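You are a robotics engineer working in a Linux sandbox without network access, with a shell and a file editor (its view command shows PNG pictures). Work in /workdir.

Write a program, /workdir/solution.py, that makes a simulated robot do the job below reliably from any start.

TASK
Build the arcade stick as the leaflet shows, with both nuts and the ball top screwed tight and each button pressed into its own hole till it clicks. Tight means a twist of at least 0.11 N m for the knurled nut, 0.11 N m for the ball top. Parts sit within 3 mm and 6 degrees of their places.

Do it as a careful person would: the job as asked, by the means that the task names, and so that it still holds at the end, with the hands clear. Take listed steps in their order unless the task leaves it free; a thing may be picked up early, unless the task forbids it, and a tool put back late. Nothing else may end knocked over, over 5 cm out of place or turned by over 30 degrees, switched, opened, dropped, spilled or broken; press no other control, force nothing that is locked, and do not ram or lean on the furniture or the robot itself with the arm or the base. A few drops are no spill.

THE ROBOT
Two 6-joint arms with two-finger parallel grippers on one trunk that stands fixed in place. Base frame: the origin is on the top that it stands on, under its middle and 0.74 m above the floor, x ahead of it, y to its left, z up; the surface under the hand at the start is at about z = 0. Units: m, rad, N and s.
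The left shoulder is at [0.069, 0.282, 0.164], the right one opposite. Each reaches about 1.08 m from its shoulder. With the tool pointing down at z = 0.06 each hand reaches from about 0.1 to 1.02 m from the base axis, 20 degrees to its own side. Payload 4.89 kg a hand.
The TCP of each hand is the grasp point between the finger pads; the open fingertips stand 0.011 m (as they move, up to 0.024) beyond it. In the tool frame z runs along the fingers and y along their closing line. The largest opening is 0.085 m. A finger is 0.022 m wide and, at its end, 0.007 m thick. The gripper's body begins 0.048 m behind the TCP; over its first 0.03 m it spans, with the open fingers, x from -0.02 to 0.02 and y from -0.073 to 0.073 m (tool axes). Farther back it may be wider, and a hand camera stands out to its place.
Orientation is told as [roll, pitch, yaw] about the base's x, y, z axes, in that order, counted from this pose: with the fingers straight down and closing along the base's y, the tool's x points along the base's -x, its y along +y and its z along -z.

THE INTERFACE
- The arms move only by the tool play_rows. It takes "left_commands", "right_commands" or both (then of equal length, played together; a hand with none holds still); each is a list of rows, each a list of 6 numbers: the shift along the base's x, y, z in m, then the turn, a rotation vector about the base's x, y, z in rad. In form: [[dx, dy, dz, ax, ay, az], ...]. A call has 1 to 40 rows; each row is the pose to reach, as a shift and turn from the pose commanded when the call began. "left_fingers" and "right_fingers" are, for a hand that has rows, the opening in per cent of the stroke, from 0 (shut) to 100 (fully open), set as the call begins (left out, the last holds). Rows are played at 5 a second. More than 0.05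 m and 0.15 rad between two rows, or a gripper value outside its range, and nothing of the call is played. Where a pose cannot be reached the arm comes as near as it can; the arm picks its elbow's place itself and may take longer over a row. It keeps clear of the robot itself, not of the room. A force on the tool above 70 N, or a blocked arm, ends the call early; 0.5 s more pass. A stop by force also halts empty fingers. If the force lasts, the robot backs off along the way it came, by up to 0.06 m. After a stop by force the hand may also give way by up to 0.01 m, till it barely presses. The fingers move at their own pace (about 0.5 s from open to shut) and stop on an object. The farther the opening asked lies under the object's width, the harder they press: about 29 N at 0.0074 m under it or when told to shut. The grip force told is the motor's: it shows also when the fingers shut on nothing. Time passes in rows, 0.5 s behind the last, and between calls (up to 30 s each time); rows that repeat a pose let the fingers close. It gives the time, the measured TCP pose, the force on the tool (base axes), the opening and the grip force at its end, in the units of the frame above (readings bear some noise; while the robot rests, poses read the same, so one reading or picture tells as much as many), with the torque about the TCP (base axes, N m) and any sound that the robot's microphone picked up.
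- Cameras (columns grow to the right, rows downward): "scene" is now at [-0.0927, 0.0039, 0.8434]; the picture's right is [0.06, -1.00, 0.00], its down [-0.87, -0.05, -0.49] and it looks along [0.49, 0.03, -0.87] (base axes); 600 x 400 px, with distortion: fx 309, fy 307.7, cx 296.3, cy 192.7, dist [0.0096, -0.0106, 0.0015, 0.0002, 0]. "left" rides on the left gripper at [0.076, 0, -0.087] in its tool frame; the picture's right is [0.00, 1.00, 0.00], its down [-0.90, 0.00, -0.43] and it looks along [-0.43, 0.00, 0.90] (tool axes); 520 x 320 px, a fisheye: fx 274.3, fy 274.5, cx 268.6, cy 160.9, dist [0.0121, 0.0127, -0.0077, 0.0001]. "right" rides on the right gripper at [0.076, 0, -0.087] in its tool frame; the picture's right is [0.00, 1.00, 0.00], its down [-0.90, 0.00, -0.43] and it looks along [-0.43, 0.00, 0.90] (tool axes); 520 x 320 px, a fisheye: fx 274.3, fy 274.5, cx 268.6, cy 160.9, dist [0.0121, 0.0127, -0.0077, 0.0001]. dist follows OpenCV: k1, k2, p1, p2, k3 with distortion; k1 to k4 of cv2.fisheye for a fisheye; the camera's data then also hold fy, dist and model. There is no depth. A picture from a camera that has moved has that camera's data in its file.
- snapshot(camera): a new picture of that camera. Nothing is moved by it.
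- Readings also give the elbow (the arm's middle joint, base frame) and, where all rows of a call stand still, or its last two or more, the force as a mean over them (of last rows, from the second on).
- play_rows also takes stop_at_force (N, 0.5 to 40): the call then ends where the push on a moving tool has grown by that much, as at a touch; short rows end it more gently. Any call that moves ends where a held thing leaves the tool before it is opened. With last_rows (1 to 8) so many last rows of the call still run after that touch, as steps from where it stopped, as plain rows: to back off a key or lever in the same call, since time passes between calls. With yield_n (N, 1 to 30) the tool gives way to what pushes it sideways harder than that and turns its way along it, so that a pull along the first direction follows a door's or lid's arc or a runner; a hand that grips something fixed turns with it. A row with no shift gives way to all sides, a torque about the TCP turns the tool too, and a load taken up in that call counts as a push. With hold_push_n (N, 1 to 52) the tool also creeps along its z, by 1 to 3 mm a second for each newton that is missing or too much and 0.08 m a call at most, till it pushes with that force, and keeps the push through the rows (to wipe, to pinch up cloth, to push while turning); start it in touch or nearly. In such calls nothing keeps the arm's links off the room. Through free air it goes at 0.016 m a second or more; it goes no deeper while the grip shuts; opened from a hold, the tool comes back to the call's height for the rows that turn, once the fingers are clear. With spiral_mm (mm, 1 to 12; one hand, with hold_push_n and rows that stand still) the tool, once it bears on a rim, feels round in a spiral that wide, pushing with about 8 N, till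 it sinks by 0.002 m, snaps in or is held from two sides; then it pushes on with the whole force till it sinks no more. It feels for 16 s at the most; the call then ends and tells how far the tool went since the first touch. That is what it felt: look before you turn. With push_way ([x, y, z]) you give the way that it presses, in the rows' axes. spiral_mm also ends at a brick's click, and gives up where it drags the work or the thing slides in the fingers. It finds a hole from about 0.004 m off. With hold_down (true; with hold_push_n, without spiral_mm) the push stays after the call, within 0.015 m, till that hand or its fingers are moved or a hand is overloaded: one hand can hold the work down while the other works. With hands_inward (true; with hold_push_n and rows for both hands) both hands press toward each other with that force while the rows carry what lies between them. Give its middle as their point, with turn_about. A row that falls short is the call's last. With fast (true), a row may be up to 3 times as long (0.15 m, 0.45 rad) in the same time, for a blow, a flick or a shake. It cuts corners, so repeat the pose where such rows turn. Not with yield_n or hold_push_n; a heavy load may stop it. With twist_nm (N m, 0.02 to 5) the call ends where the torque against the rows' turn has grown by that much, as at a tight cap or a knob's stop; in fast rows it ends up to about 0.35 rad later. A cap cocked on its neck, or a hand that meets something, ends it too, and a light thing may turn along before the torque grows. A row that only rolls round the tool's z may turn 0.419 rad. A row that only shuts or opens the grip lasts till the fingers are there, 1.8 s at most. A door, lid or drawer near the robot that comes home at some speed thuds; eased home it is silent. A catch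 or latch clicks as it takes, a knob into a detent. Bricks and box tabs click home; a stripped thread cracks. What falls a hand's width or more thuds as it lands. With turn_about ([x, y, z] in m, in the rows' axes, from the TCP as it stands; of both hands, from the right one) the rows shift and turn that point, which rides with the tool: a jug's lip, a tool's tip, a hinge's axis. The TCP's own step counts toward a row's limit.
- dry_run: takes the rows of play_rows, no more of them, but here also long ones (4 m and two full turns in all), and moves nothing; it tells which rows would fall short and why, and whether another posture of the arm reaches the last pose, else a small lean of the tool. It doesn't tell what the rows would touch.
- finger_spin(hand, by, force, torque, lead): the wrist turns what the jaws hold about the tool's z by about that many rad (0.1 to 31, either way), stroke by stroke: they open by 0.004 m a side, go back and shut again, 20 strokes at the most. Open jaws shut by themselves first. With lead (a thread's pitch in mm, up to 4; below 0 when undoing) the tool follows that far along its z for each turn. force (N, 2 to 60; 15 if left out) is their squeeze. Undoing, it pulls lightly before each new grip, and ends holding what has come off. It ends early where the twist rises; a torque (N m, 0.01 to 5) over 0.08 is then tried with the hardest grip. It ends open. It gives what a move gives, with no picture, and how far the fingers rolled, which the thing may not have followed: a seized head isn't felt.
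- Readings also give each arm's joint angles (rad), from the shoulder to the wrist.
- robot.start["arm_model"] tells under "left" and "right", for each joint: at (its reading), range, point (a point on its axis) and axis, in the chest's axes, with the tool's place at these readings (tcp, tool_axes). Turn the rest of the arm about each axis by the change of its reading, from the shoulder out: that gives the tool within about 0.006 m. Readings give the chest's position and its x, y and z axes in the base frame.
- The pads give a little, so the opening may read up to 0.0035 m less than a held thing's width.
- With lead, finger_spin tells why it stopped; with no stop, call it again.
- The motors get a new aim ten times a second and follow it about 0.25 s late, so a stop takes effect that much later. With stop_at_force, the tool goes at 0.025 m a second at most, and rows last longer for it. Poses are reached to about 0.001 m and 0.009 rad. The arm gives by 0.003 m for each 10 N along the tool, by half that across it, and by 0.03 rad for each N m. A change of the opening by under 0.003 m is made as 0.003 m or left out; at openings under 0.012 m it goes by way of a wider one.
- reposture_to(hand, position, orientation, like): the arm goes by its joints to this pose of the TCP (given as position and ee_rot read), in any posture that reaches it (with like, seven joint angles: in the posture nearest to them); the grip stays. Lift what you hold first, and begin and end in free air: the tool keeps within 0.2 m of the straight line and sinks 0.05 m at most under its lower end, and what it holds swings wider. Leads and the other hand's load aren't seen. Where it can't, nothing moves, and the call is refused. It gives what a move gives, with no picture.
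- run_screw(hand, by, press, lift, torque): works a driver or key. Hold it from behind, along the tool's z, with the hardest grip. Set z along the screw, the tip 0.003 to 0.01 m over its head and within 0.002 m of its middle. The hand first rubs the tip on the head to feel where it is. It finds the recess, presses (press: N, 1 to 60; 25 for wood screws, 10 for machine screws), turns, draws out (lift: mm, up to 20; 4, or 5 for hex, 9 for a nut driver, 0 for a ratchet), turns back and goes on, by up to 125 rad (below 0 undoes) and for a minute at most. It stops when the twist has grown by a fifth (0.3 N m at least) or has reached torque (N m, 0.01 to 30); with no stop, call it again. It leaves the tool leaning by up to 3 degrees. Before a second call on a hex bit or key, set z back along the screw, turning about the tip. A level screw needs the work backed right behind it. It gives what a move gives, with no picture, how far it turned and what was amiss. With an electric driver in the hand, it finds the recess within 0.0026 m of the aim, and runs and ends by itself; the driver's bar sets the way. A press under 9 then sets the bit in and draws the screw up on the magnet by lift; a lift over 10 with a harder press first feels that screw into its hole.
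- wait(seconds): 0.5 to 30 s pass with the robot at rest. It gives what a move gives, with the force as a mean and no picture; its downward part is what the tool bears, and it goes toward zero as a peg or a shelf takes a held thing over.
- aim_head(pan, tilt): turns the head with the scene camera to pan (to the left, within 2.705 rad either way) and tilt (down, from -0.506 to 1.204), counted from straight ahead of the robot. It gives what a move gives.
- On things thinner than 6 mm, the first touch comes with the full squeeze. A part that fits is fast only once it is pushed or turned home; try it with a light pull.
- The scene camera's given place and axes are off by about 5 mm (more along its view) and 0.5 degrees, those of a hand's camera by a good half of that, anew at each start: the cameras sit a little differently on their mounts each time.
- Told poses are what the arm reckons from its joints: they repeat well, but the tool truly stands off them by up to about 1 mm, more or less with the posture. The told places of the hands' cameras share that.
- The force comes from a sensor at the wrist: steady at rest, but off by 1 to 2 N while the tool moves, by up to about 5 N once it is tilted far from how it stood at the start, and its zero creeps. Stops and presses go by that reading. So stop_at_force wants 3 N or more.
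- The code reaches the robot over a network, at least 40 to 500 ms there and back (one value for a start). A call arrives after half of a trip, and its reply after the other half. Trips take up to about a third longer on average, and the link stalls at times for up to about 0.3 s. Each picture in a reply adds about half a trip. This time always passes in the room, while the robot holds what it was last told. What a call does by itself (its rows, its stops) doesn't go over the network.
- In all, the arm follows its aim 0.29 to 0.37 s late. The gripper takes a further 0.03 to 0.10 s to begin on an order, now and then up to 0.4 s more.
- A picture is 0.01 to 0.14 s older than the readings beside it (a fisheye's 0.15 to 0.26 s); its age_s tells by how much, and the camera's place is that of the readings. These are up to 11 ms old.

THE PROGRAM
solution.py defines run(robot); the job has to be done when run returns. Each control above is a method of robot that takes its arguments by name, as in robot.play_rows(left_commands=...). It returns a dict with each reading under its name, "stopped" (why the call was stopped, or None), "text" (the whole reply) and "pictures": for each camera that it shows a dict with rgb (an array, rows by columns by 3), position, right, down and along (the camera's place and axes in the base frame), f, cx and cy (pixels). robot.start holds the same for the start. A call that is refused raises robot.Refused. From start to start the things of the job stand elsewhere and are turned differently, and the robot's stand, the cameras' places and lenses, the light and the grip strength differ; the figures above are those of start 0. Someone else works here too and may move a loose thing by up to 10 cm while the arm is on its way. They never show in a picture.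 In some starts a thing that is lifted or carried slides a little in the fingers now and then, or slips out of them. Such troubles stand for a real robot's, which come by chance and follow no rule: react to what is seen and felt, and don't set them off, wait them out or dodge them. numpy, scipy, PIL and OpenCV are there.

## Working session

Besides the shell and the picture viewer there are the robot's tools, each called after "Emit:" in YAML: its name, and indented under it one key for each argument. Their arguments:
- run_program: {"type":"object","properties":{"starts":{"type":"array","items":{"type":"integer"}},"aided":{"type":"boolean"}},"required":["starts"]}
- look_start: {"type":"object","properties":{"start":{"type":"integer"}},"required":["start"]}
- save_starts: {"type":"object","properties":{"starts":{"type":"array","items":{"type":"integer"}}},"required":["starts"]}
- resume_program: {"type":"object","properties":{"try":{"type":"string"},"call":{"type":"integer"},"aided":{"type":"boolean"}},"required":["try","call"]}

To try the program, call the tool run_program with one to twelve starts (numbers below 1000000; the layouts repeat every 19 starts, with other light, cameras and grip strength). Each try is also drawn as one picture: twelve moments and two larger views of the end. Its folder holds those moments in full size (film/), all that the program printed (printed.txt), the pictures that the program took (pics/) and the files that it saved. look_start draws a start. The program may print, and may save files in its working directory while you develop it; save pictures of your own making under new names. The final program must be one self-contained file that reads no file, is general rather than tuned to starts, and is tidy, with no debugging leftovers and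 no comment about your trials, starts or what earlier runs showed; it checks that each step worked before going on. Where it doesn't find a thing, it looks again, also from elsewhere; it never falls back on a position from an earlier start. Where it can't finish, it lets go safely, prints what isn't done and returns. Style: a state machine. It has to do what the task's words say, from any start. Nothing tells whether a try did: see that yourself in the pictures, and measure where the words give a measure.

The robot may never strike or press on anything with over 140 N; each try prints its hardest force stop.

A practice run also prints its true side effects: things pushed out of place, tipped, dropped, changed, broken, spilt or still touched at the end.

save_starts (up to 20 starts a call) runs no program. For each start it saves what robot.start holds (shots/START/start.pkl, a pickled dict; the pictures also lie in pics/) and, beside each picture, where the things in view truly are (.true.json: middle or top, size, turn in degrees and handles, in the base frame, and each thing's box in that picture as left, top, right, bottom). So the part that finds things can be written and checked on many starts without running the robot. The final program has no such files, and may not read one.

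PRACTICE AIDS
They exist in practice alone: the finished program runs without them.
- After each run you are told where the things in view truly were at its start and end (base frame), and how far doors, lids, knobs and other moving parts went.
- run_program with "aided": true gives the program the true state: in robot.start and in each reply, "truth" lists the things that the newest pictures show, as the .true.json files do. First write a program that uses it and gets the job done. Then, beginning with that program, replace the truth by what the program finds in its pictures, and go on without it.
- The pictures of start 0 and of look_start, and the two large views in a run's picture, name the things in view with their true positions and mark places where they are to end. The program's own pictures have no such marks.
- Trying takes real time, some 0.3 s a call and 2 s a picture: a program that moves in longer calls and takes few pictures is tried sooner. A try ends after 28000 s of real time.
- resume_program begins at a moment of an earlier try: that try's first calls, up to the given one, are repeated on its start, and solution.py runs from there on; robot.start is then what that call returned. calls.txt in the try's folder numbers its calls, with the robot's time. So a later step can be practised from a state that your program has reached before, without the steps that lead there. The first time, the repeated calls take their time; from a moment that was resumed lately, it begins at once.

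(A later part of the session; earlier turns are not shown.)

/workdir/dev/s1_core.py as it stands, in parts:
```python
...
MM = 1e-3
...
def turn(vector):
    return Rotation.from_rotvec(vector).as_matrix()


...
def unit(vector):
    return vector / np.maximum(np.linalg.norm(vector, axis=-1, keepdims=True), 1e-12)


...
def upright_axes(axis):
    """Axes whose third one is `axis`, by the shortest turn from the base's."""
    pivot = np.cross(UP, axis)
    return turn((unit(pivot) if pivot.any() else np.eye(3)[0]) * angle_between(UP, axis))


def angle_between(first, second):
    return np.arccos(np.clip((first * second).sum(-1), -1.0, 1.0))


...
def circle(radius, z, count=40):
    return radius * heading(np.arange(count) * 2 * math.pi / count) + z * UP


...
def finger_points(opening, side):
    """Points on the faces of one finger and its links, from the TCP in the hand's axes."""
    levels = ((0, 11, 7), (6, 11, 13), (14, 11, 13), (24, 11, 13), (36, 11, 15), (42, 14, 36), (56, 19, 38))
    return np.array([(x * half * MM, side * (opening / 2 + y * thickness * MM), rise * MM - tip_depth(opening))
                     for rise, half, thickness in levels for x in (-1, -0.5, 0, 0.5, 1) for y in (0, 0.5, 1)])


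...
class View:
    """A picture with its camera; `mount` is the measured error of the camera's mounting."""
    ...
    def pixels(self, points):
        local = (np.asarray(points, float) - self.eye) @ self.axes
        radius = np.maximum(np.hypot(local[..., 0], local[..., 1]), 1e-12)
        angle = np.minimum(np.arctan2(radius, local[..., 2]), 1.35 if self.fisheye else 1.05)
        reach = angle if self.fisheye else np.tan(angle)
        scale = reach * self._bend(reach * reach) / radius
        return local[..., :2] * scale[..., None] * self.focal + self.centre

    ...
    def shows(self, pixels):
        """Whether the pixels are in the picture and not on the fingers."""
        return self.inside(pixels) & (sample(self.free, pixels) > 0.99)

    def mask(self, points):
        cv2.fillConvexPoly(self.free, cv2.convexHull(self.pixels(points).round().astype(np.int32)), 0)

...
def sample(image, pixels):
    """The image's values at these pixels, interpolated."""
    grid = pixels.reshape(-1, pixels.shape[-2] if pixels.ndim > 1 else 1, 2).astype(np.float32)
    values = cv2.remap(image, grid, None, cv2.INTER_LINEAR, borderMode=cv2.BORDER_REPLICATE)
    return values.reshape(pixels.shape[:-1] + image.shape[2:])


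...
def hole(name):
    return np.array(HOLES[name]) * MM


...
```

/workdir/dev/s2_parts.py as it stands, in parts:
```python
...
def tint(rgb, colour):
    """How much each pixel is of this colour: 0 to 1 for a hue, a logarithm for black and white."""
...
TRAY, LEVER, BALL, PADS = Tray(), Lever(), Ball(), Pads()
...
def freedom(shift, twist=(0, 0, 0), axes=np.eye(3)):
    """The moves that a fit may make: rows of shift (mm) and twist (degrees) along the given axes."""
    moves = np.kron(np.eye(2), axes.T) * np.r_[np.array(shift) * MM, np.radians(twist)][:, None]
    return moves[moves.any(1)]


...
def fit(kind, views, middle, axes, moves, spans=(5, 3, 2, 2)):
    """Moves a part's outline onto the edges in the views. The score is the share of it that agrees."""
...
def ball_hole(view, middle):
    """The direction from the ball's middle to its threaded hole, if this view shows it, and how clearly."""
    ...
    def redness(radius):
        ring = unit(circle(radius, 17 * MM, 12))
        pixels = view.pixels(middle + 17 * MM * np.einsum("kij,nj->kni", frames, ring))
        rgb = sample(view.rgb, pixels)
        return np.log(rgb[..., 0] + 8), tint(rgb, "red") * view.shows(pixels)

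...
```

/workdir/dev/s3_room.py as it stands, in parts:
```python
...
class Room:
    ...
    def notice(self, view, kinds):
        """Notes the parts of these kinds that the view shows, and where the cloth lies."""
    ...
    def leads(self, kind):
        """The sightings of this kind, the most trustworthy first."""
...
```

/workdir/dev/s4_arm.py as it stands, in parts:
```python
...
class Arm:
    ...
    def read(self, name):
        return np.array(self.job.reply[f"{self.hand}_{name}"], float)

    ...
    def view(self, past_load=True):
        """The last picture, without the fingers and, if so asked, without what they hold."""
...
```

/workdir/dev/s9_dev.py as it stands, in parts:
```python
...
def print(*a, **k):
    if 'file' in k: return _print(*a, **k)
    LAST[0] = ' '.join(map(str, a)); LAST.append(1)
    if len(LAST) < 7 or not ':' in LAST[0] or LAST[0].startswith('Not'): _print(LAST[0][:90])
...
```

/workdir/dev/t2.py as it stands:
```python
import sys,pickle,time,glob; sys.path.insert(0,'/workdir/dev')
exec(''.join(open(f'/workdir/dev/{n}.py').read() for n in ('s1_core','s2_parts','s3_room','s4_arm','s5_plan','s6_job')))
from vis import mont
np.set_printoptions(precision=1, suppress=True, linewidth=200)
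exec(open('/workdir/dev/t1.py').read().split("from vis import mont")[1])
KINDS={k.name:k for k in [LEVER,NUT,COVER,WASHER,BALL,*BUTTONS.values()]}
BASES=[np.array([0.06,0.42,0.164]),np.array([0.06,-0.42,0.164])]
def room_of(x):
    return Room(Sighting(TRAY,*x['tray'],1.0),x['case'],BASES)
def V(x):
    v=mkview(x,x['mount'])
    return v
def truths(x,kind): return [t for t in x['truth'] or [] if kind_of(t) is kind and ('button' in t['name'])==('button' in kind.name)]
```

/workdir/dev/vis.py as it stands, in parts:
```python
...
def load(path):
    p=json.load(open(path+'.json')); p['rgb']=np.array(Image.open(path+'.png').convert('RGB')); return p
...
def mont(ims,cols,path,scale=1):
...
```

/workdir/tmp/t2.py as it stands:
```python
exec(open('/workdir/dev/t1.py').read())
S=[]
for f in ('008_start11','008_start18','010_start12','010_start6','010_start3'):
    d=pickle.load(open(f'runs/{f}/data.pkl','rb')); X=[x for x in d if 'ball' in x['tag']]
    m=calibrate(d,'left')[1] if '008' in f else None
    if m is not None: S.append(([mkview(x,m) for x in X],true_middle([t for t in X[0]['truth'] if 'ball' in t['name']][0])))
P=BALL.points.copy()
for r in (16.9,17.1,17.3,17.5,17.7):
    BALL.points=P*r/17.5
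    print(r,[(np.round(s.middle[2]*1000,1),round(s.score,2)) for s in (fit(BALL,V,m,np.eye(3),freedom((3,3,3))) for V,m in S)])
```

```bash
cd /workdir && sed -n 1074,1083p runs/024_start0/calls.txt | cut -c1-200; sed -n 58,150p runs/024_start15/log.txt | grep -v "^    row\|^    the" | cut -c1-160; grep -h "\-100\] s" runs/024_*/log.txt | grep -v "start button" | cut -c1-120
```

```text
1074 1666.0 s play_rows
1075 1666.1 s dry_run
1076 1669.7 s play_rows
1077 1669.8 s snapshot
1078 1670.0 s dry_run
1079 1673.4 s play_rows
1080 1674.9 s play_rows
1081 1676.2 s play_rows
1082 1678.8 s play_rows
1083 1678.9 s dry_run
417 t643 p90 c0 carry TROUBLE  TEST DROP at [361.2  13.1 159.3]
432 t667 p94 c1 verify missing
432 t667 p94 c0 missing TROUBLE  the shaft cover is not in its place
454 p100 refuted shaft cover [ 378.2 -140.    68.2] ax [  0   0 100] s0.46
466 t720 p103 c8 find shaft cover [350.3  21.2  61.6] ax [91 42  0] s0.86
469 t730 p103 c0 pick TROUBLE  something is in the left hand's way
482 t749 p106 c8 find shaft cover [350.1  21.9  61.6] ax [-91 -42   0] s0.81
488 t766 p106 c0 pick TROUBLE  what was taken for the shaft cover is stuck
512 t804 p113 c8 find shaft cover [350.5  23.3  61.7] ax [96 26 -7] s0.68
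515 t814 p113 c0 pick TROUBLE  something is in the left hand's way
526 t830 p116 c8 find shaft cover [349.4  22.9  61.6] ax [95 31  0] s0.81
529 t840 p116 c0 pick TROUBLE  something is in the left hand's way
540 t854 p119 c8 find shaft cover [349.9  22.2  61.6] ax [95 31  0] s0.92
543 t864 p119 c0 pick TROUBLE  something is in the left hand's way
554 t881 p122 c9 find shaft cover [350.   22.2  61.6] ax [-95 -31   0] s0.92
560 t896 p122 c0 pick w 12.5 tilt 17 held [  9.2   0.  -26.7]
567 t913 p123 c3 set_down at [331.2 195.2  22. ] tilt 64
577 t925 p126 c7 find shaft cover [333.4 196.6  20.4] ax [  0   0 100] s0.91
583 t940 p126 c1 pick w 13.1 tilt 0 held [ -0.2  -0.  -26.5]
586 t942 p127 c0 carry w 13.1 dx 0.0 shaft cover [ -0.2  -0.  -26.5] ax [  0   0 100] s0.63
591 t953 p127 c0 insert z 97.4
596 t959 p128 c0 verify judge shaft cover [362.4  12.3  71.2] ax [  0   0 100] s0.83 off [-0.3  0.   0.5] turned 0
606 t970 p131 c4 find dust washer [379.7 250.5  18. ] ax [  0   0 100] s0.93
612 t983 p131 c0 pick w 36.5 tilt 0 held [ -0.3  -0.  -18.9]
615 t986 p132 c0 carry w 36.5 dx 0.3 dust washer [ -0.   -0.  -18.9] ax [  0   0 100] s0.85
621 t1013 p132 c0 insert z 78.1
633 t1029 p133 c0 verify judge dust washer [361.2  12.1  54.2] ax [  0   0 100] s0.50 off [-1.4 -0.  -2.3] turned 0
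643 t1040 p136 c3 find ball top [499.4 233.8  21.9] ax [  5  81 -58] s0.86
649 t1053 p136 c0 pick w 34.7 tilt 0 held [ -0.3  -0.  -15.5]
664 t1080 p140 c0 inspect True ball top [ -0.3  -0.  -15.5] ax [-86  22 -47] s0.86
672 t1098 p141 c1 set_down at [293.9 182.1  24.6] tilt 63
682 t1108 p144 c3 find ball top [295.2 182.9  21.8] ax [-79 -22  57] s0.93
688 t1121 p144 c0 pick w 33.9 tilt 0 held [ -0.   -0.  -15.3]
702 t1145 p148 c0 inspect False ball top [ -0.   -0.  -15.3] ax [  0   0 100] s0.93
709 t1160 p149 c1 set_down at [450.5 179.6  21.7] tilt 0
719 t1170 p152 c3 find ball top [450.5 179.6  21.8] ax [  0   0 100] s0.94
725 t1182 p152 c0 pick w 34.7 tilt 0 held [ -0.7   0.  -13.5]
739 t1206 p156 c0 inspect False ball top [ -0.7   0.  -13.5] ax [  0   0 100] s0.94
746 t1220 p157 c1 set_down at [450.5 180.   21.8] tilt 0
756 t1230 p160 c3 find ball top [451.  180.   21.9] ax [  0   0 100] s0.88
762 t1243 p160 c0 pick w 35.2 tilt 0 held [ -0.    0.  -14.2]
771 t1257 p162 c0 inspect True ball top [ -0.    0.  -14.2] ax [72 26 64] s0.88
779 t1275 p163 c2 set_down at [424.1 164.   25.1] tilt 42
789 t1285 p166 c3 find ball top [420.9 163.3  21.3] ax [  0   0 100] s0.97
795 t1297 p166 c1 pick w 34.7 tilt 0 held [  0.1   0.  -13.6]
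809 t1322 p170 c0 inspect False ball top [  0.1   0.  -13.6] ax [  0   0 100] s0.97
816 t1337 p171 c1 set_down at [295.7 152.   21.3] tilt 0
826 t1347 p174 c3 find ball top [296.2 151.7  21.2] ax [  0   0 100] s0.89
832 t1359 p174 c0 pick w 34.7 tilt 0 held [  0.2   0.  -12.9]
841 t1374 p176 c0 inspect True ball top [  0.2   0.  -12.9] ax [  0  -3 100] s0.89
    heard: thud z 220.6 w 46.1 F [-1.1 -1.6  0.9]
846 t1380 p176 c0 carry TROUBLE  TEST DROP at [384.8 -29.  243.4]
861 t1405 p180 c0 verify missing
861 t1405 p180 c0 missing TROUBLE  the ball top is not in its place
871 p182 refuted ball top [ 187.2 -330.5   15.2] ax [  0   0 100] s0.54
891 t1447 p187 c4 find ball top [ 242.9 -146.7   22. ] ax [  7 -57 -82] s0.76
897 t1462 p187 c0 pick w 34.4 tilt 0 held [ -0.4   0.  -15.3]
912 t1490 p191 c0 inspect False ball top [ -0.4   0.  -15.3] ax [  0   0 100] s0.76
919 t1505 p192 c1 set_down at [ 400.1 -309.6   21.9] tilt 0
929 t1515 p195 c3 find ball top [ 400.5 -309.9   22.1] ax [-55  -7 -83] s0.81
935 t1529 p195 c0 pick w 34.4 tilt 50 held [  0.3   0.  -14.4]
944 t1543 p197 c0 inspect True ball top [  0.3   0.  -14.4] ax [ 82 -47 -32] s0.81
952 t1563 p198 c2 set_down at [ 436.1 -325.4   26.9] tilt 42
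962 t1572 p201 c3 find ball top [ 432.5 -322.1   22.3] ax [ 80 -46  39] s0.76
968 t1586 p201 c0 pick w 34.4 tilt 40 held [ -0.3  -0.  -14.6]
977 t1601 p203 c0 inspect True ball top [ -0.3  -0.  -14.6] ax [19 20 96] s0.76
984 t1616 p204 c1 set_down at [ 435.2 -326.2   21.9] tilt 16
994 t1626 p207 c3 find ball top [ 435.6 -326.1   21.1] ax [  0   0 100] s0.77
1000 t1638 p207 c0 pick w 34.4 tilt 0 held [ -0.2   0.  -13.8]
1009 t1654 p209 c0 inspect True ball top [ -0.2   0.  -13.8] ax [  4  -1 100] s0.77
1012 t1658 p210 c0 carry w 34.4 dx 0.3 ball top [  0.1   0.  -13.8] ax [  4  -1 100] s0.46
1017 t1665 p210 c0 insert z 123.8
1022 t1670 p211 c0 verify judge ball top [362.6   9.9 109.3] ax [  0   0 100] s0.86 off [-0.3 -0.4  6.1] turned 37
1032 t1680 p214 c3 find red button [ 189.3 -329.8   13. ] ax [  0   0 100] s0.67
1042 t1695 p214 c1 pick w 32.8 tilt 40 held [  5.1   0.  -26. ]
1050 t1713 p215 c1 set_down at [ 400.5 -307.6   18.2] tilt 40
1060 t1722 p218 c4 find red button [ 401.1 -308.    18.2] ax [  0   0 100] s0.70
1066 t1735 p218 c1 pick w 32.8 tilt 0 held [  0.5  -0.  -28.1]
597 t936 p116 c3 find green button [ 410.9 -178.9   18.2] ax [   0    0 -100] s0.74
620 t975 p120 c4 find green button [ 316.5 -291.9   18.2] ax [   0    0 -100] s0.81
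643 t1012 p124 c4 find green button [ 316.1 -292.1   18.2] ax [   0    0 -100] s0.75
666 t1049 p128 c4 find green button [ 435.7 -239.4   18.2] ax [   0    0 -100] s0.72
691 t1089 p132 c4 find green button [ 450.2 -242.    18.2] ax [   0    0 -100] s0.83
675 t1266 p135 c4 find red button [ 297.1 -233.5   18.2] ax [   0    0 -100] s0.59
699 t1314 p139 c4 find red button [ 347.7 -242.5   18.2] ax [   0    0 -100] s0.66
722 t1361 p143 c3 find red button [ 398.  -402.3   18.2] ax [   0    0 -100] s0.57
745 t1403 p147 c4 find red button [ 353.2 -362.    19.9] ax [   2    5 -100] s0.56
313 t638 p66 c8 find shaft cover [283.1 104.3  18.7] ax [   0   -5 -100] s0.55
848 t1755 p164 c3 find green button [ 367.3 -238.8   18.2] ax [   0    0 -100] s0.70
871 t1805 p168 c3 find green button [ 352.2 -266.3   18.2] ax [   0    0 -100] s0.67
894 t1852 p172 c3 find green button [ 418.  -357.8   18.2] ax [   0    0 -100] s0.69
917 t1900 p176 c4 find green button [ 356.2 -224.6   18.2] ax [   0    0 -100] s0.73
940 t1949 p180 c4 find green button [ 282.2 -308.5   18.2] ax [   0    0 -100] s0.67
963 t1995 p184 c4 find green button [ 278.1 -286.4   18.2] ax [   0    0 -100] s0.65
```

```bash
cd /workdir && cat > /tmp/crop.py <<'EOF'
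import sys; __name__='x'
exec(open('/workdir/dev/t2.py').read())
d=pickle.load(open(f'runs/{sys.argv[1]}/data.pkl','rb')); ims=[]
for i in map(int,sys.argv[2:]):
    x=d[i-1]; v=View(x['pic'],x['mount']); h=x['held'][0]; m=h[1]+h[2]@h[3]
    ball=fit(BALL,[v],m,np.eye(3),freedom((4,4,4)),(12,7,4,2,2)); w,c=ball_hole(v,ball.middle)
    p=v.pixels(ball.middle); im=cv2.resize(cv2.getRectSubPix(np.array(x['pic']['rgb']).astype(np.uint8),(130,130),tuple(map(float,p))),(260,260),interpolation=cv2.INTER_CUBIC)
    cv2.putText(im,'%d s%.2f c%.2f'%(i,ball.score,c),(4,14),0,0.5,(255,255,0),1); ims.append(im)
mont(ims,4,'/tmp/a.png')
EOF
python3 /tmp/crop.py 024_start15 145 146 147 148 153 154 155 156 167 168 169 170 188 189 190 191
```

```text
(no output)
```

View /tmp/a.png

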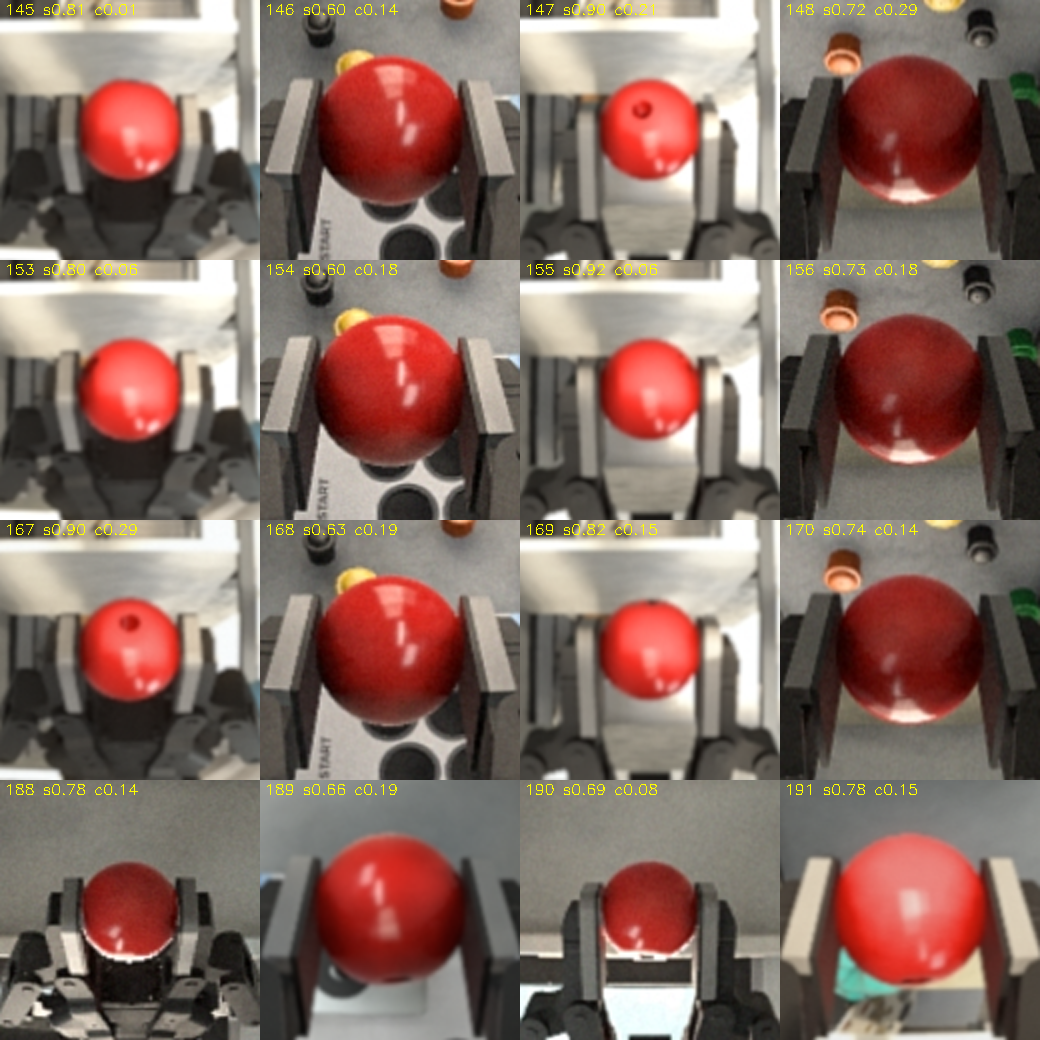

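```bash
cd /workdir && cat > /tmp/collect.py <<'EOF'
import sys; __name__='x'
exec(open('/workdir/dev/t2.py').read())
out=[]
for f in sorted(glob.glob('runs/0[12]*/data.pkl')):
    r=f.split('/')[1]
    if int(r[:3])<12: continue
    d=pickle.load(open(f,'rb'))
    for i,x in enumerate(d):
        if x['tag']=='inspect' and x['held']:
            v=View(x['pic'],x['mount']); h=x['held'][0]; m=h[1]+h[2]@h[3]
            for side in (1,-1): v.mask(x['pos']+finger_points(x['w'],side)@x['att'].T)
            ball=fit(BALL,[v],m,np.eye(3),freedom((4,4,4)),(12,7,4,2,2))
            out.append(dict(r=r,i=i+1,pic=x['pic'],mount=x['mount'],pos=x['pos'],att=x['att'],w=x['w'],m=ball.middle,s=ball.score,hatt=h[2],own=h[0]==x['hand'],tag='inspect'))
        elif x['tag']=='find' and x['kind']=='ball top' and x['case'] is not None:
            v=View(x['pic'],x['mount'])
            for side in (1,-1): v.mask(x['pos']+finger_points(x['w'],side)@x['att'].T)
            room=room_of(x); room.notice(v,[BALL]); L=room.leads(BALL)
            if L and L[0].score>.55 and np.linalg.norm(L[0].middle-v.eye)<.25:
                out.append(dict(r=r,i=i+1,pic=x['pic'],mount=x['mount'],pos=x['pos'],att=x['att'],w=x['w'],m=L[0].middle,s=L[0].score,hatt=np.eye(3),own=True,tag='find'))
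    del d
for o in out: o['pic']={**o['pic'],'rgb':np.array(o['pic']['rgb']).astype(np.uint8)}
pickle.dump(out,open('/tmp/balls.pkl','wb')); print(len(out),sum(o['tag']=='find' for o in out))
EOF
time python3 /tmp/collect.py
```

```text
756 358
real	1m0.511s
user	0m55.169s
sys	0m7.728s
```

```bash
cd /workdir && cat > /tmp/hole.py <<'EOF'
import sys; __name__='x'
exec(open('/workdir/dev/t2.py').read())
B=pickle.load(open('/tmp/balls.pkl','rb'))
def view_of(o):
    v=View(o['pic'],o['mount'])
    for side in (1,-1): v.mask(o['pos']+finger_points(o['w'],side)@o['att'].T)
    return v
def hole2(view, middle):
    toward = unit(view.eye - middle)
    grid = np.arange(-40, 41) * math.radians(2.0)
    turns = np.stack(np.broadcast_arrays(grid[:, None], grid[None, :], 0.0), -1).reshape(-1, 3)
    frames = upright_axes(toward) @ turn(turns[np.linalg.norm(turns, axis=1) < 1.2])
    def shade(radius):
        ring = unit(circle(radius, 17 * MM, 12))
        pixels = view.pixels(middle + 17 * MM * np.einsum("kij,nj->kni", frames, ring))
        rgb = sample(view.rgb, pixels)
        return np.log(rgb.sum(-1) + 20), tint(rgb, "red") * view.shows(pixels)
    around, red = shade(5 * MM)
    inner = np.hstack([shade(1 * MM)[0], shade(2.2 * MM)[0]])
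    depth = (np.percentile(around, 10, axis=1) - inner.mean(1)) * (red.mean(1) > 0.6)
    best = depth > depth.max() - 0.1 * abs(depth.max()) - 1e-9
    best &= angle_between(frames[:, :, 2], frames[depth.argmax(), :, 2]) < 0.2
    return unit(frames[best, :, 2].mean(0)), float(depth.max())
def crop(o,w,txt,n=130):
    v=view_of(o); p=v.pixels(o['m']); r=17.3*MM/np.linalg.norm(o['m']-v.eye)*274*1.25; k=int(2*r)
    im=cv2.resize(cv2.getRectSubPix(o['pic']['rgb'],(k,k),tuple(map(float,p))),(n,n),interpolation=cv2.INTER_CUBIC)
    q=(v.pixels(o['m']+17*MM*w)-p)*n/k+n/2; cv2.circle(im,tuple(map(int,q)),16,(0,255,0),1)
    cv2.putText(im,txt,(2,10),0,0.36,(255,255,0),1); return im
if len(sys.argv)>1:
  for o in B:
    v=view_of(o); o['old']=ball_hole(v,o['m']); o['new']=hole2(v,o['m'])
  pickle.dump(B,open('/tmp/balls.pkl','wb'))
  a=np.array([[o['old'][1],o['new'][1]] for o in B if o['s']>.35])
  e=[-1,0,.05,.1,.15,.2,.25,.3,.35,.4,.5,.6,3]
  print(e); print(np.histogram2d(a[:,0],a[:,1],[e,e])[0].astype(int))
  S=sorted([o for o in B if o['s']>.35 and (.07<o['new'][1]<.3 or o['old'][1]>.25 and o['new'][1]<.3)],key=lambda o:-o['new'][1])[:80]
  mont([crop(o,o['new'][0],'%.2f %.2f %s'%(o['new'][1],o['old'][1],o['tag'][0])) for o in S],10,'/tmp/a.png'); print(len(S))
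EOF
python3 /tmp/hole.py go
```

```text
[-1, 0, 0.05, 0.1, 0.15, 0.2, 0.25, 0.3, 0.35, 0.4, 0.5, 0.6, 3]
[[  0  41  17   0   0   0   0   0   0   0   0   0]
 [  0 167  95  10   2   0   0   0   0   0   0   0]
 [  0  20  44  12   5   1   1   0   0   0   0   0]
 [  0  13  28  16  12   2   0   1   0   0   0   0]
 [  0   3   5  17  14   7   3   1   0   0   0   0]
 [  0   1   0   3   3   6   3   0   1   3   0   0]
 [  0   0   0   4   2   1   2   1   1   1   1   0]
 [  0   0   1   0   0   1   1   0   1   2   3   0]
 [  0   0   0   0   0   0   0   1   0   0   2   0]
 [  0   0   0   0   0   0   0   0   0   3   0   7]
 [  0   0   0   0   0   0   0   0   0   0   1  13]
 [  0   0   0   0   0   0   0   0   0   1   1 131]]
80
```

View /tmp/a.png

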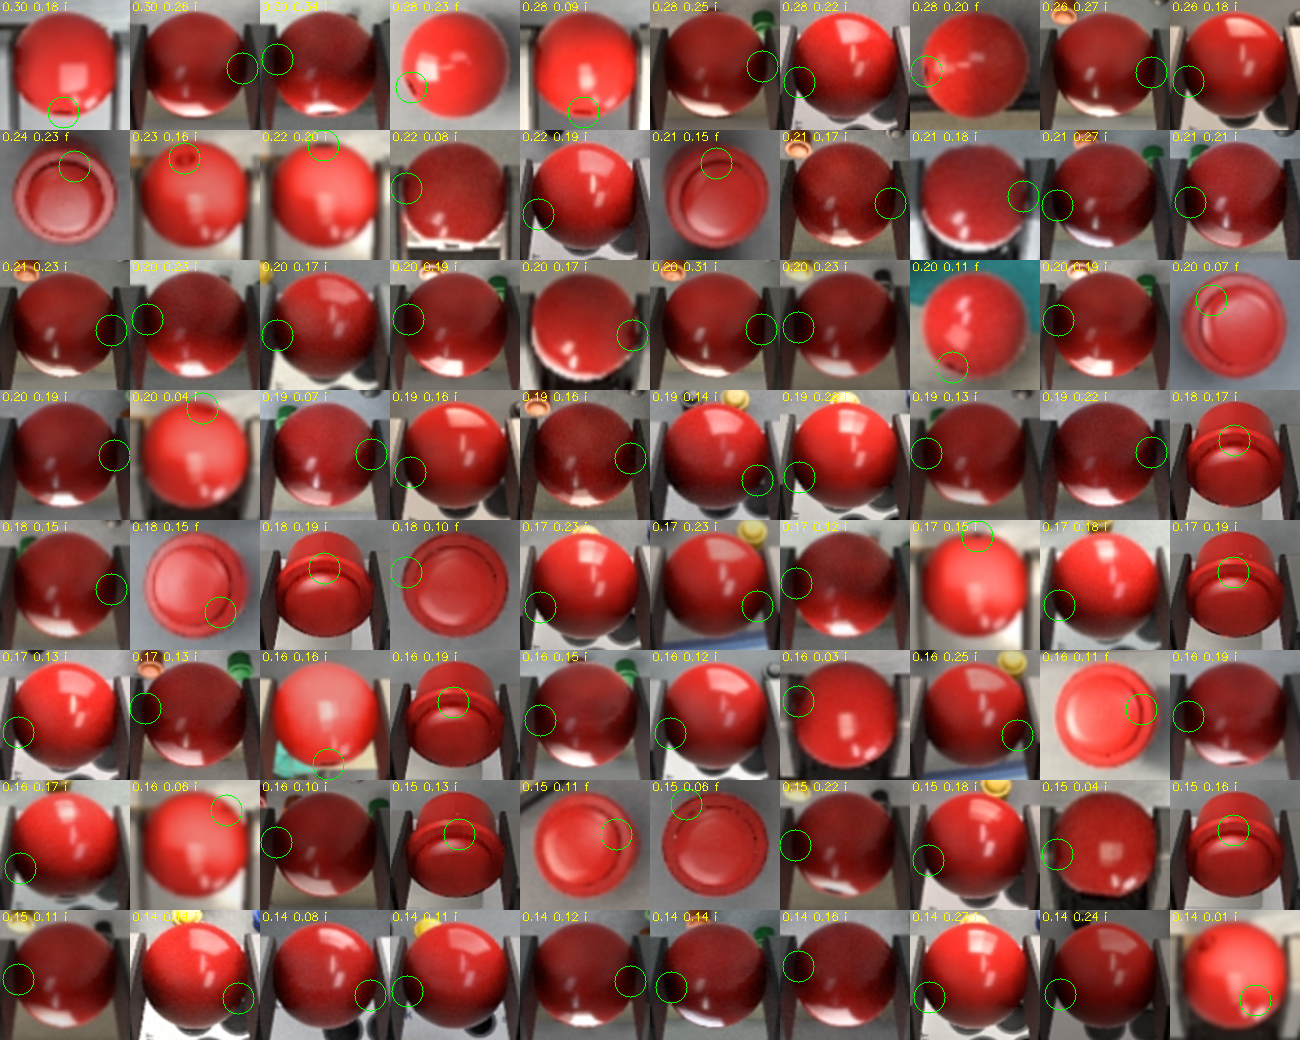

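```bash
cd /workdir && python3 - <<'EOF'
s=open('/tmp/hole.py').read()
s=s.replace("def hole2(view, middle):","def hole2(view, middle, pads):").replace("np.log(rgb.sum(-1) + 20)","np.log(rgb + [8, 25, 25]) @ [0.7, 0.25, 0.25]")
s=s.replace("* (red.mean(1) > 0.6)","* (red.mean(1) > 0.6) * (np.abs(frames[:, :, 2] @ pads) < 0.72)").replace("hole2(v,o['m'])","hole2(v,o['m'],o['hatt'][:,1]*(o['tag']=='inspect'))")
s=s.replace("(.07<o['new'][1]<.3 or o['old'][1]>.25 and o['new'][1]<.3)","(.07<o['new'][1]<.5 or o['old'][1]>.25 and o['new'][1]<.3) and o['r'][:3] not in ('014','015','016')")
s=s.replace("[:80]","[:60]")
open('/tmp/hole.py','w').write(s)
EOF
python3 /tmp/hole.py go; python3 - <<'EOF'
import pickle,collections
B=pickle.load(open('/tmp/balls.pkl','rb'))
print([(o['r'],o['i'],round(o['s'],2)) for o in B if o['tag']=='inspect' and o['own'] and round(o['old'][1],2) in (0.17,0.19,0.13,0.16) and o['s']<.6][:20])
EOF
```

```text
[-1, 0, 0.05, 0.1, 0.15, 0.2, 0.25, 0.3, 0.35, 0.4, 0.5, 0.6, 3]
[[  0  43  15   0   0   0   0   0   0   0   0   0]
 [  0 180  88   4   1   1   0   0   0   0   0   0]
 [  0  42  31   7   2   0   1   0   0   0   0   0]
 [  0  40  20   5   6   1   0   0   0   0   0   0]
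 [  0  26   8   5   7   1   2   1   0   0   0   0]
 [  0  12   1   0   1   1   0   1   1   3   0   0]
 [  0   8   1   0   0   0   0   1   1   0   2   0]
 [  0   3   0   0   0   0   0   0   1   2   3   0]
 [  0   0   0   0   0   0   0   1   0   0   1   1]
 [  0   0   0   0   0   0   0   0   0   1   2   7]
 [  0   0   0   0   0   0   0   0   0   0   2  12]
 [  0   0   0   0   0   0   0   0   0   0   2 131]]
60
[('013_start5', 55, np.float64(0.57)), ('015_start7', 54, np.float64(0.6)), ('015_start7', 56, np.float64(0.54)), ('015_start7', 62, np.float64(0.57)), ('015_start7', 64, np.float64(0.58)), ('015_start7', 70, np.float64(0.54)), ('015_start7', 72, np.float64(0.53)), ('015_start7', 78, np.float64(0.54)), ('015_start7', 86, np.float64(0.55)), ('015_start7', 88, np.float64(0.57)), ('015_start7', 94, np.float64(0.51)), ('015_start7', 102, np.float64(0.53)), ('015_start7', 126, np.float64(0.52)), ('015_start7', 145, np.float64(0.55)), ('015_start7', 161, np.float64(0.55)), ('015_start7', 169, np.float64(0.51)), ('017_start1904', 59, np.float64(0.57)), ('017_start1908', 56, np.float64(0.54)), ('017_start1912', 60, np.float64(0.54)), ('017_start1912', 84, np.float64(0.54))]
```

View /tmp/a.png

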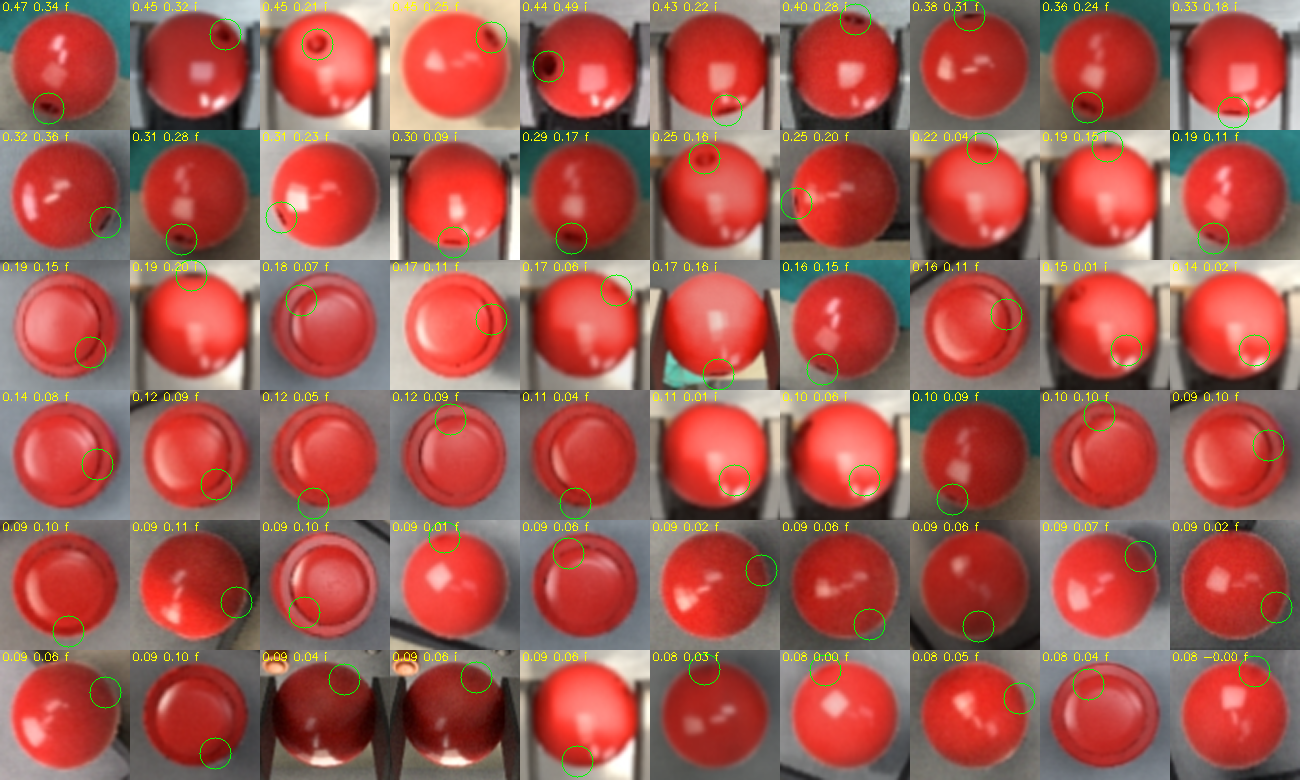

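```bash
cd /workdir && cat > /tmp/h2.py <<'EOF'
import sys; sys.argv=sys.argv[:1]
src=open('/tmp/hole.py').read().replace('< 0.72','< LIM'); exec(src)
for LIM in (0.78,0.83):
    print(LIM,[(o['r'][4:],o['i'],round(o['new'][1],2),round(c,2),o['own']) for o in B if o['tag']=='inspect' and o['s']>.35 and o['new'][1]<.2 for c in [hole2(view_of(o),o['m'],o['hatt'][:,1])[1]] if c>.15 and c>o['new'][1]+.01])
EOF
python3 /tmp/h2.py; sed -n 1,12p runs/024_start0/printed.txt | cut -c1-100 >/dev/null; cat > solution.py <<'EOF'
def run(robot):
    print(robot.start['text'][-1500:])
    r=robot.play_rows(right_commands=[[0,0,0,0,0,0]]*3,right_fingers=0)
    r=robot.play_rows(right_commands=[[0,0,-0.01,0,0,0]]*3)
    print([l for l in r['text'].split('\n') if not l.startswith(('left','chest','head'))])
EOF
```

```text
0.78 []
0.83 [('start7', 41, 0.01, 0.2, True), ('start1913', 67, 0.05, 0.19, True), ('start1915', 58, 0.04, 0.15, True), ('start1915', 83, 0.04, 0.2, True), ('start3810', 66, 0.0, 0.17, True)]
```

Emit:
resume_program:
  try: "024_start0"
  call: 1081

```text
start 0: the program ran to its end; ended at 1679 s after 2 calls; force stops 0; side effects: st white is still touched; picture: runs/025_start0/film.png
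truly, at the start (base frame, m): arcade stick case middle [0.363, 0.0, 0.034], turned -91.0 degrees; lever unit middle [0.43, 0.214, 0.041], turned 72.0 degrees; shaft cover middle [0.285, 0.328, 0.02], turned -167.0 degrees; dust washer middle [0.376, 0.3, 0.018], turned -91.0 degrees; knurled nut middle [0.25, 0.185, 0.012], turned -116.0 degrees; knurled nut middle [0.25, 0.257, 0.012], turned -145.0 degrees; ball top middle [0.435, 0.313, 0.021], turned -19.0 degrees; small start button middle [0.489, 0.035, 0.019], turned -68.0 degrees; green arcade button middle [0.464, -0.312, 0.019], turned 59.0 degrees; yellow arcade button middle [0.36, -0.185, 0.019], turned -91.0 degrees; red arcade button middle [0.249, -0.235, 0.019], turned 115.0 degrees; white arcade button middle [0.241, -0.301, 0.019], turned 163.0 degrees; blue arcade button middle [0.285, -0.184, 0.019], turned -91.0 degrees; orange arcade button middle [0.39, -0.31, 0.019], turned 143.0 degrees; arcade stick leaflet middle [0.625, 0.0, 0.133], turned -90.0 degrees; microfibre cloth middle [0.453, 0.472, 0.019], its own corners [[0.443, 0.539, 0.001], [0.343, 0.473, 0.01], [0.379, 0.451, 0.049], [0.596, 0.472, 0.001]], 28% lying open
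truly, at the end (base frame, m): arcade stick case middle [0.363, 0.0, 0.034], turned -91.0 degrees; lever unit middle [0.356, 0.063, 0.059], turned 89.0 degrees; shaft cover middle [0.356, 0.063, 0.071], turned 100.0 degrees; dust washer middle [0.356, 0.063, 0.057], turned -100.0 degrees; knurled nut middle [0.395, 0.062, 0.067], turned -75.0 degrees; knurled nut middle [0.315, 0.063, 0.067], turned -135.0 degrees; ball top middle [0.356, 0.063, 0.11], turned 112.0 degrees; small start button middle [0.421, 0.004, 0.047], turned 63.0 degrees; green arcade button middle [0.37, -0.022, 0.047], turned -37.0 degrees; yellow arcade button middle [0.382, -0.059, 0.047], turned -69.0 degrees; red arcade button middle [0.378, -0.096, 0.047], turned 142.0 degrees; white arcade button middle [0.332, -0.022, 0.062], turned -125.0 degrees; blue arcade button middle [0.343, -0.059, 0.047], turned -81.0 degrees; orange arcade button middle [0.339, -0.096, 0.047], turned 173.0 degrees; grey job tray middle [0.363, 0.0, 0.011], turned -91.0 degrees; arcade stick leaflet middle [0.625, 0.0, 0.133], turned -90.0 degrees
time: 1676.2
left_position: [0.4113, 0.2898, 0.2398]
left_ee_rot: [-0.002, -0.003, -0.007]
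left_contact_force: [0.1, 0.4, 0.5]
left_mean force: [0.08, 0.18, 0.62]
left_ft_torque: [-0.01, 0.01, 0.02]
left_width: 0.0851
left_grip_force: 0.0
left_joint angles: [-0.012, -0.319, 0.0, 2.11, 1.794, 1.569, -0.017]
left_elbow: [-0.0729, 0.411, 0.568]
right_position: [0.3313, -0.0214, 0.1042]
right_ee_rot: [0.007, -0.003, 0.522]
right_contact_force: [-4.6, -1.1, 19.5]
right_mean force: [-4.57, -1.07, 18.9]
right_ft_torque: [0.09, 0.01, -0.04]
right_width: 0.0
right_grip_force: 22.5
right_joint angles: [0.688, 0.122, 0.0, 2.108, 2.236, 1.564, 0.166]
right_elbow: [0.0959, -0.3821, 0.5859]
right joints allow a turn about the tool's z of: [2.793, -3.142]
chest position: [-0.0001, 0.0, 0.1641]
chest axes: [[1.0, 0.0, 0.0002], [0.0, 1.0, 0.0], [-0.0002, 0.0, 1.0]]
head pan, tilt: [0.058, 1.063]
['time: 1678.9', 'right_position: [0.3319, -0.0185, 0.1033]', 'right_ee_rot: [0.007, -0.014, 0.527]', 'right_contact_force: [-7.4, 0.6, 42.5]', 'right_mean force: [-7.86, -1.14, 42.37]', 'right_ft_torque: [0.08, 0.04, 0.05]', 'right_width: 0.0', 'right_grip_force: 22.8', 'right_joint angles: [0.693, 0.126, 0.0, 2.11, 2.251, 1.567, 0.166]', 'right_elbow: [0.0971, -0.38, 0.5859]', "right joints allow a turn about the tool's z of: [2.793, -3.142]"]
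```

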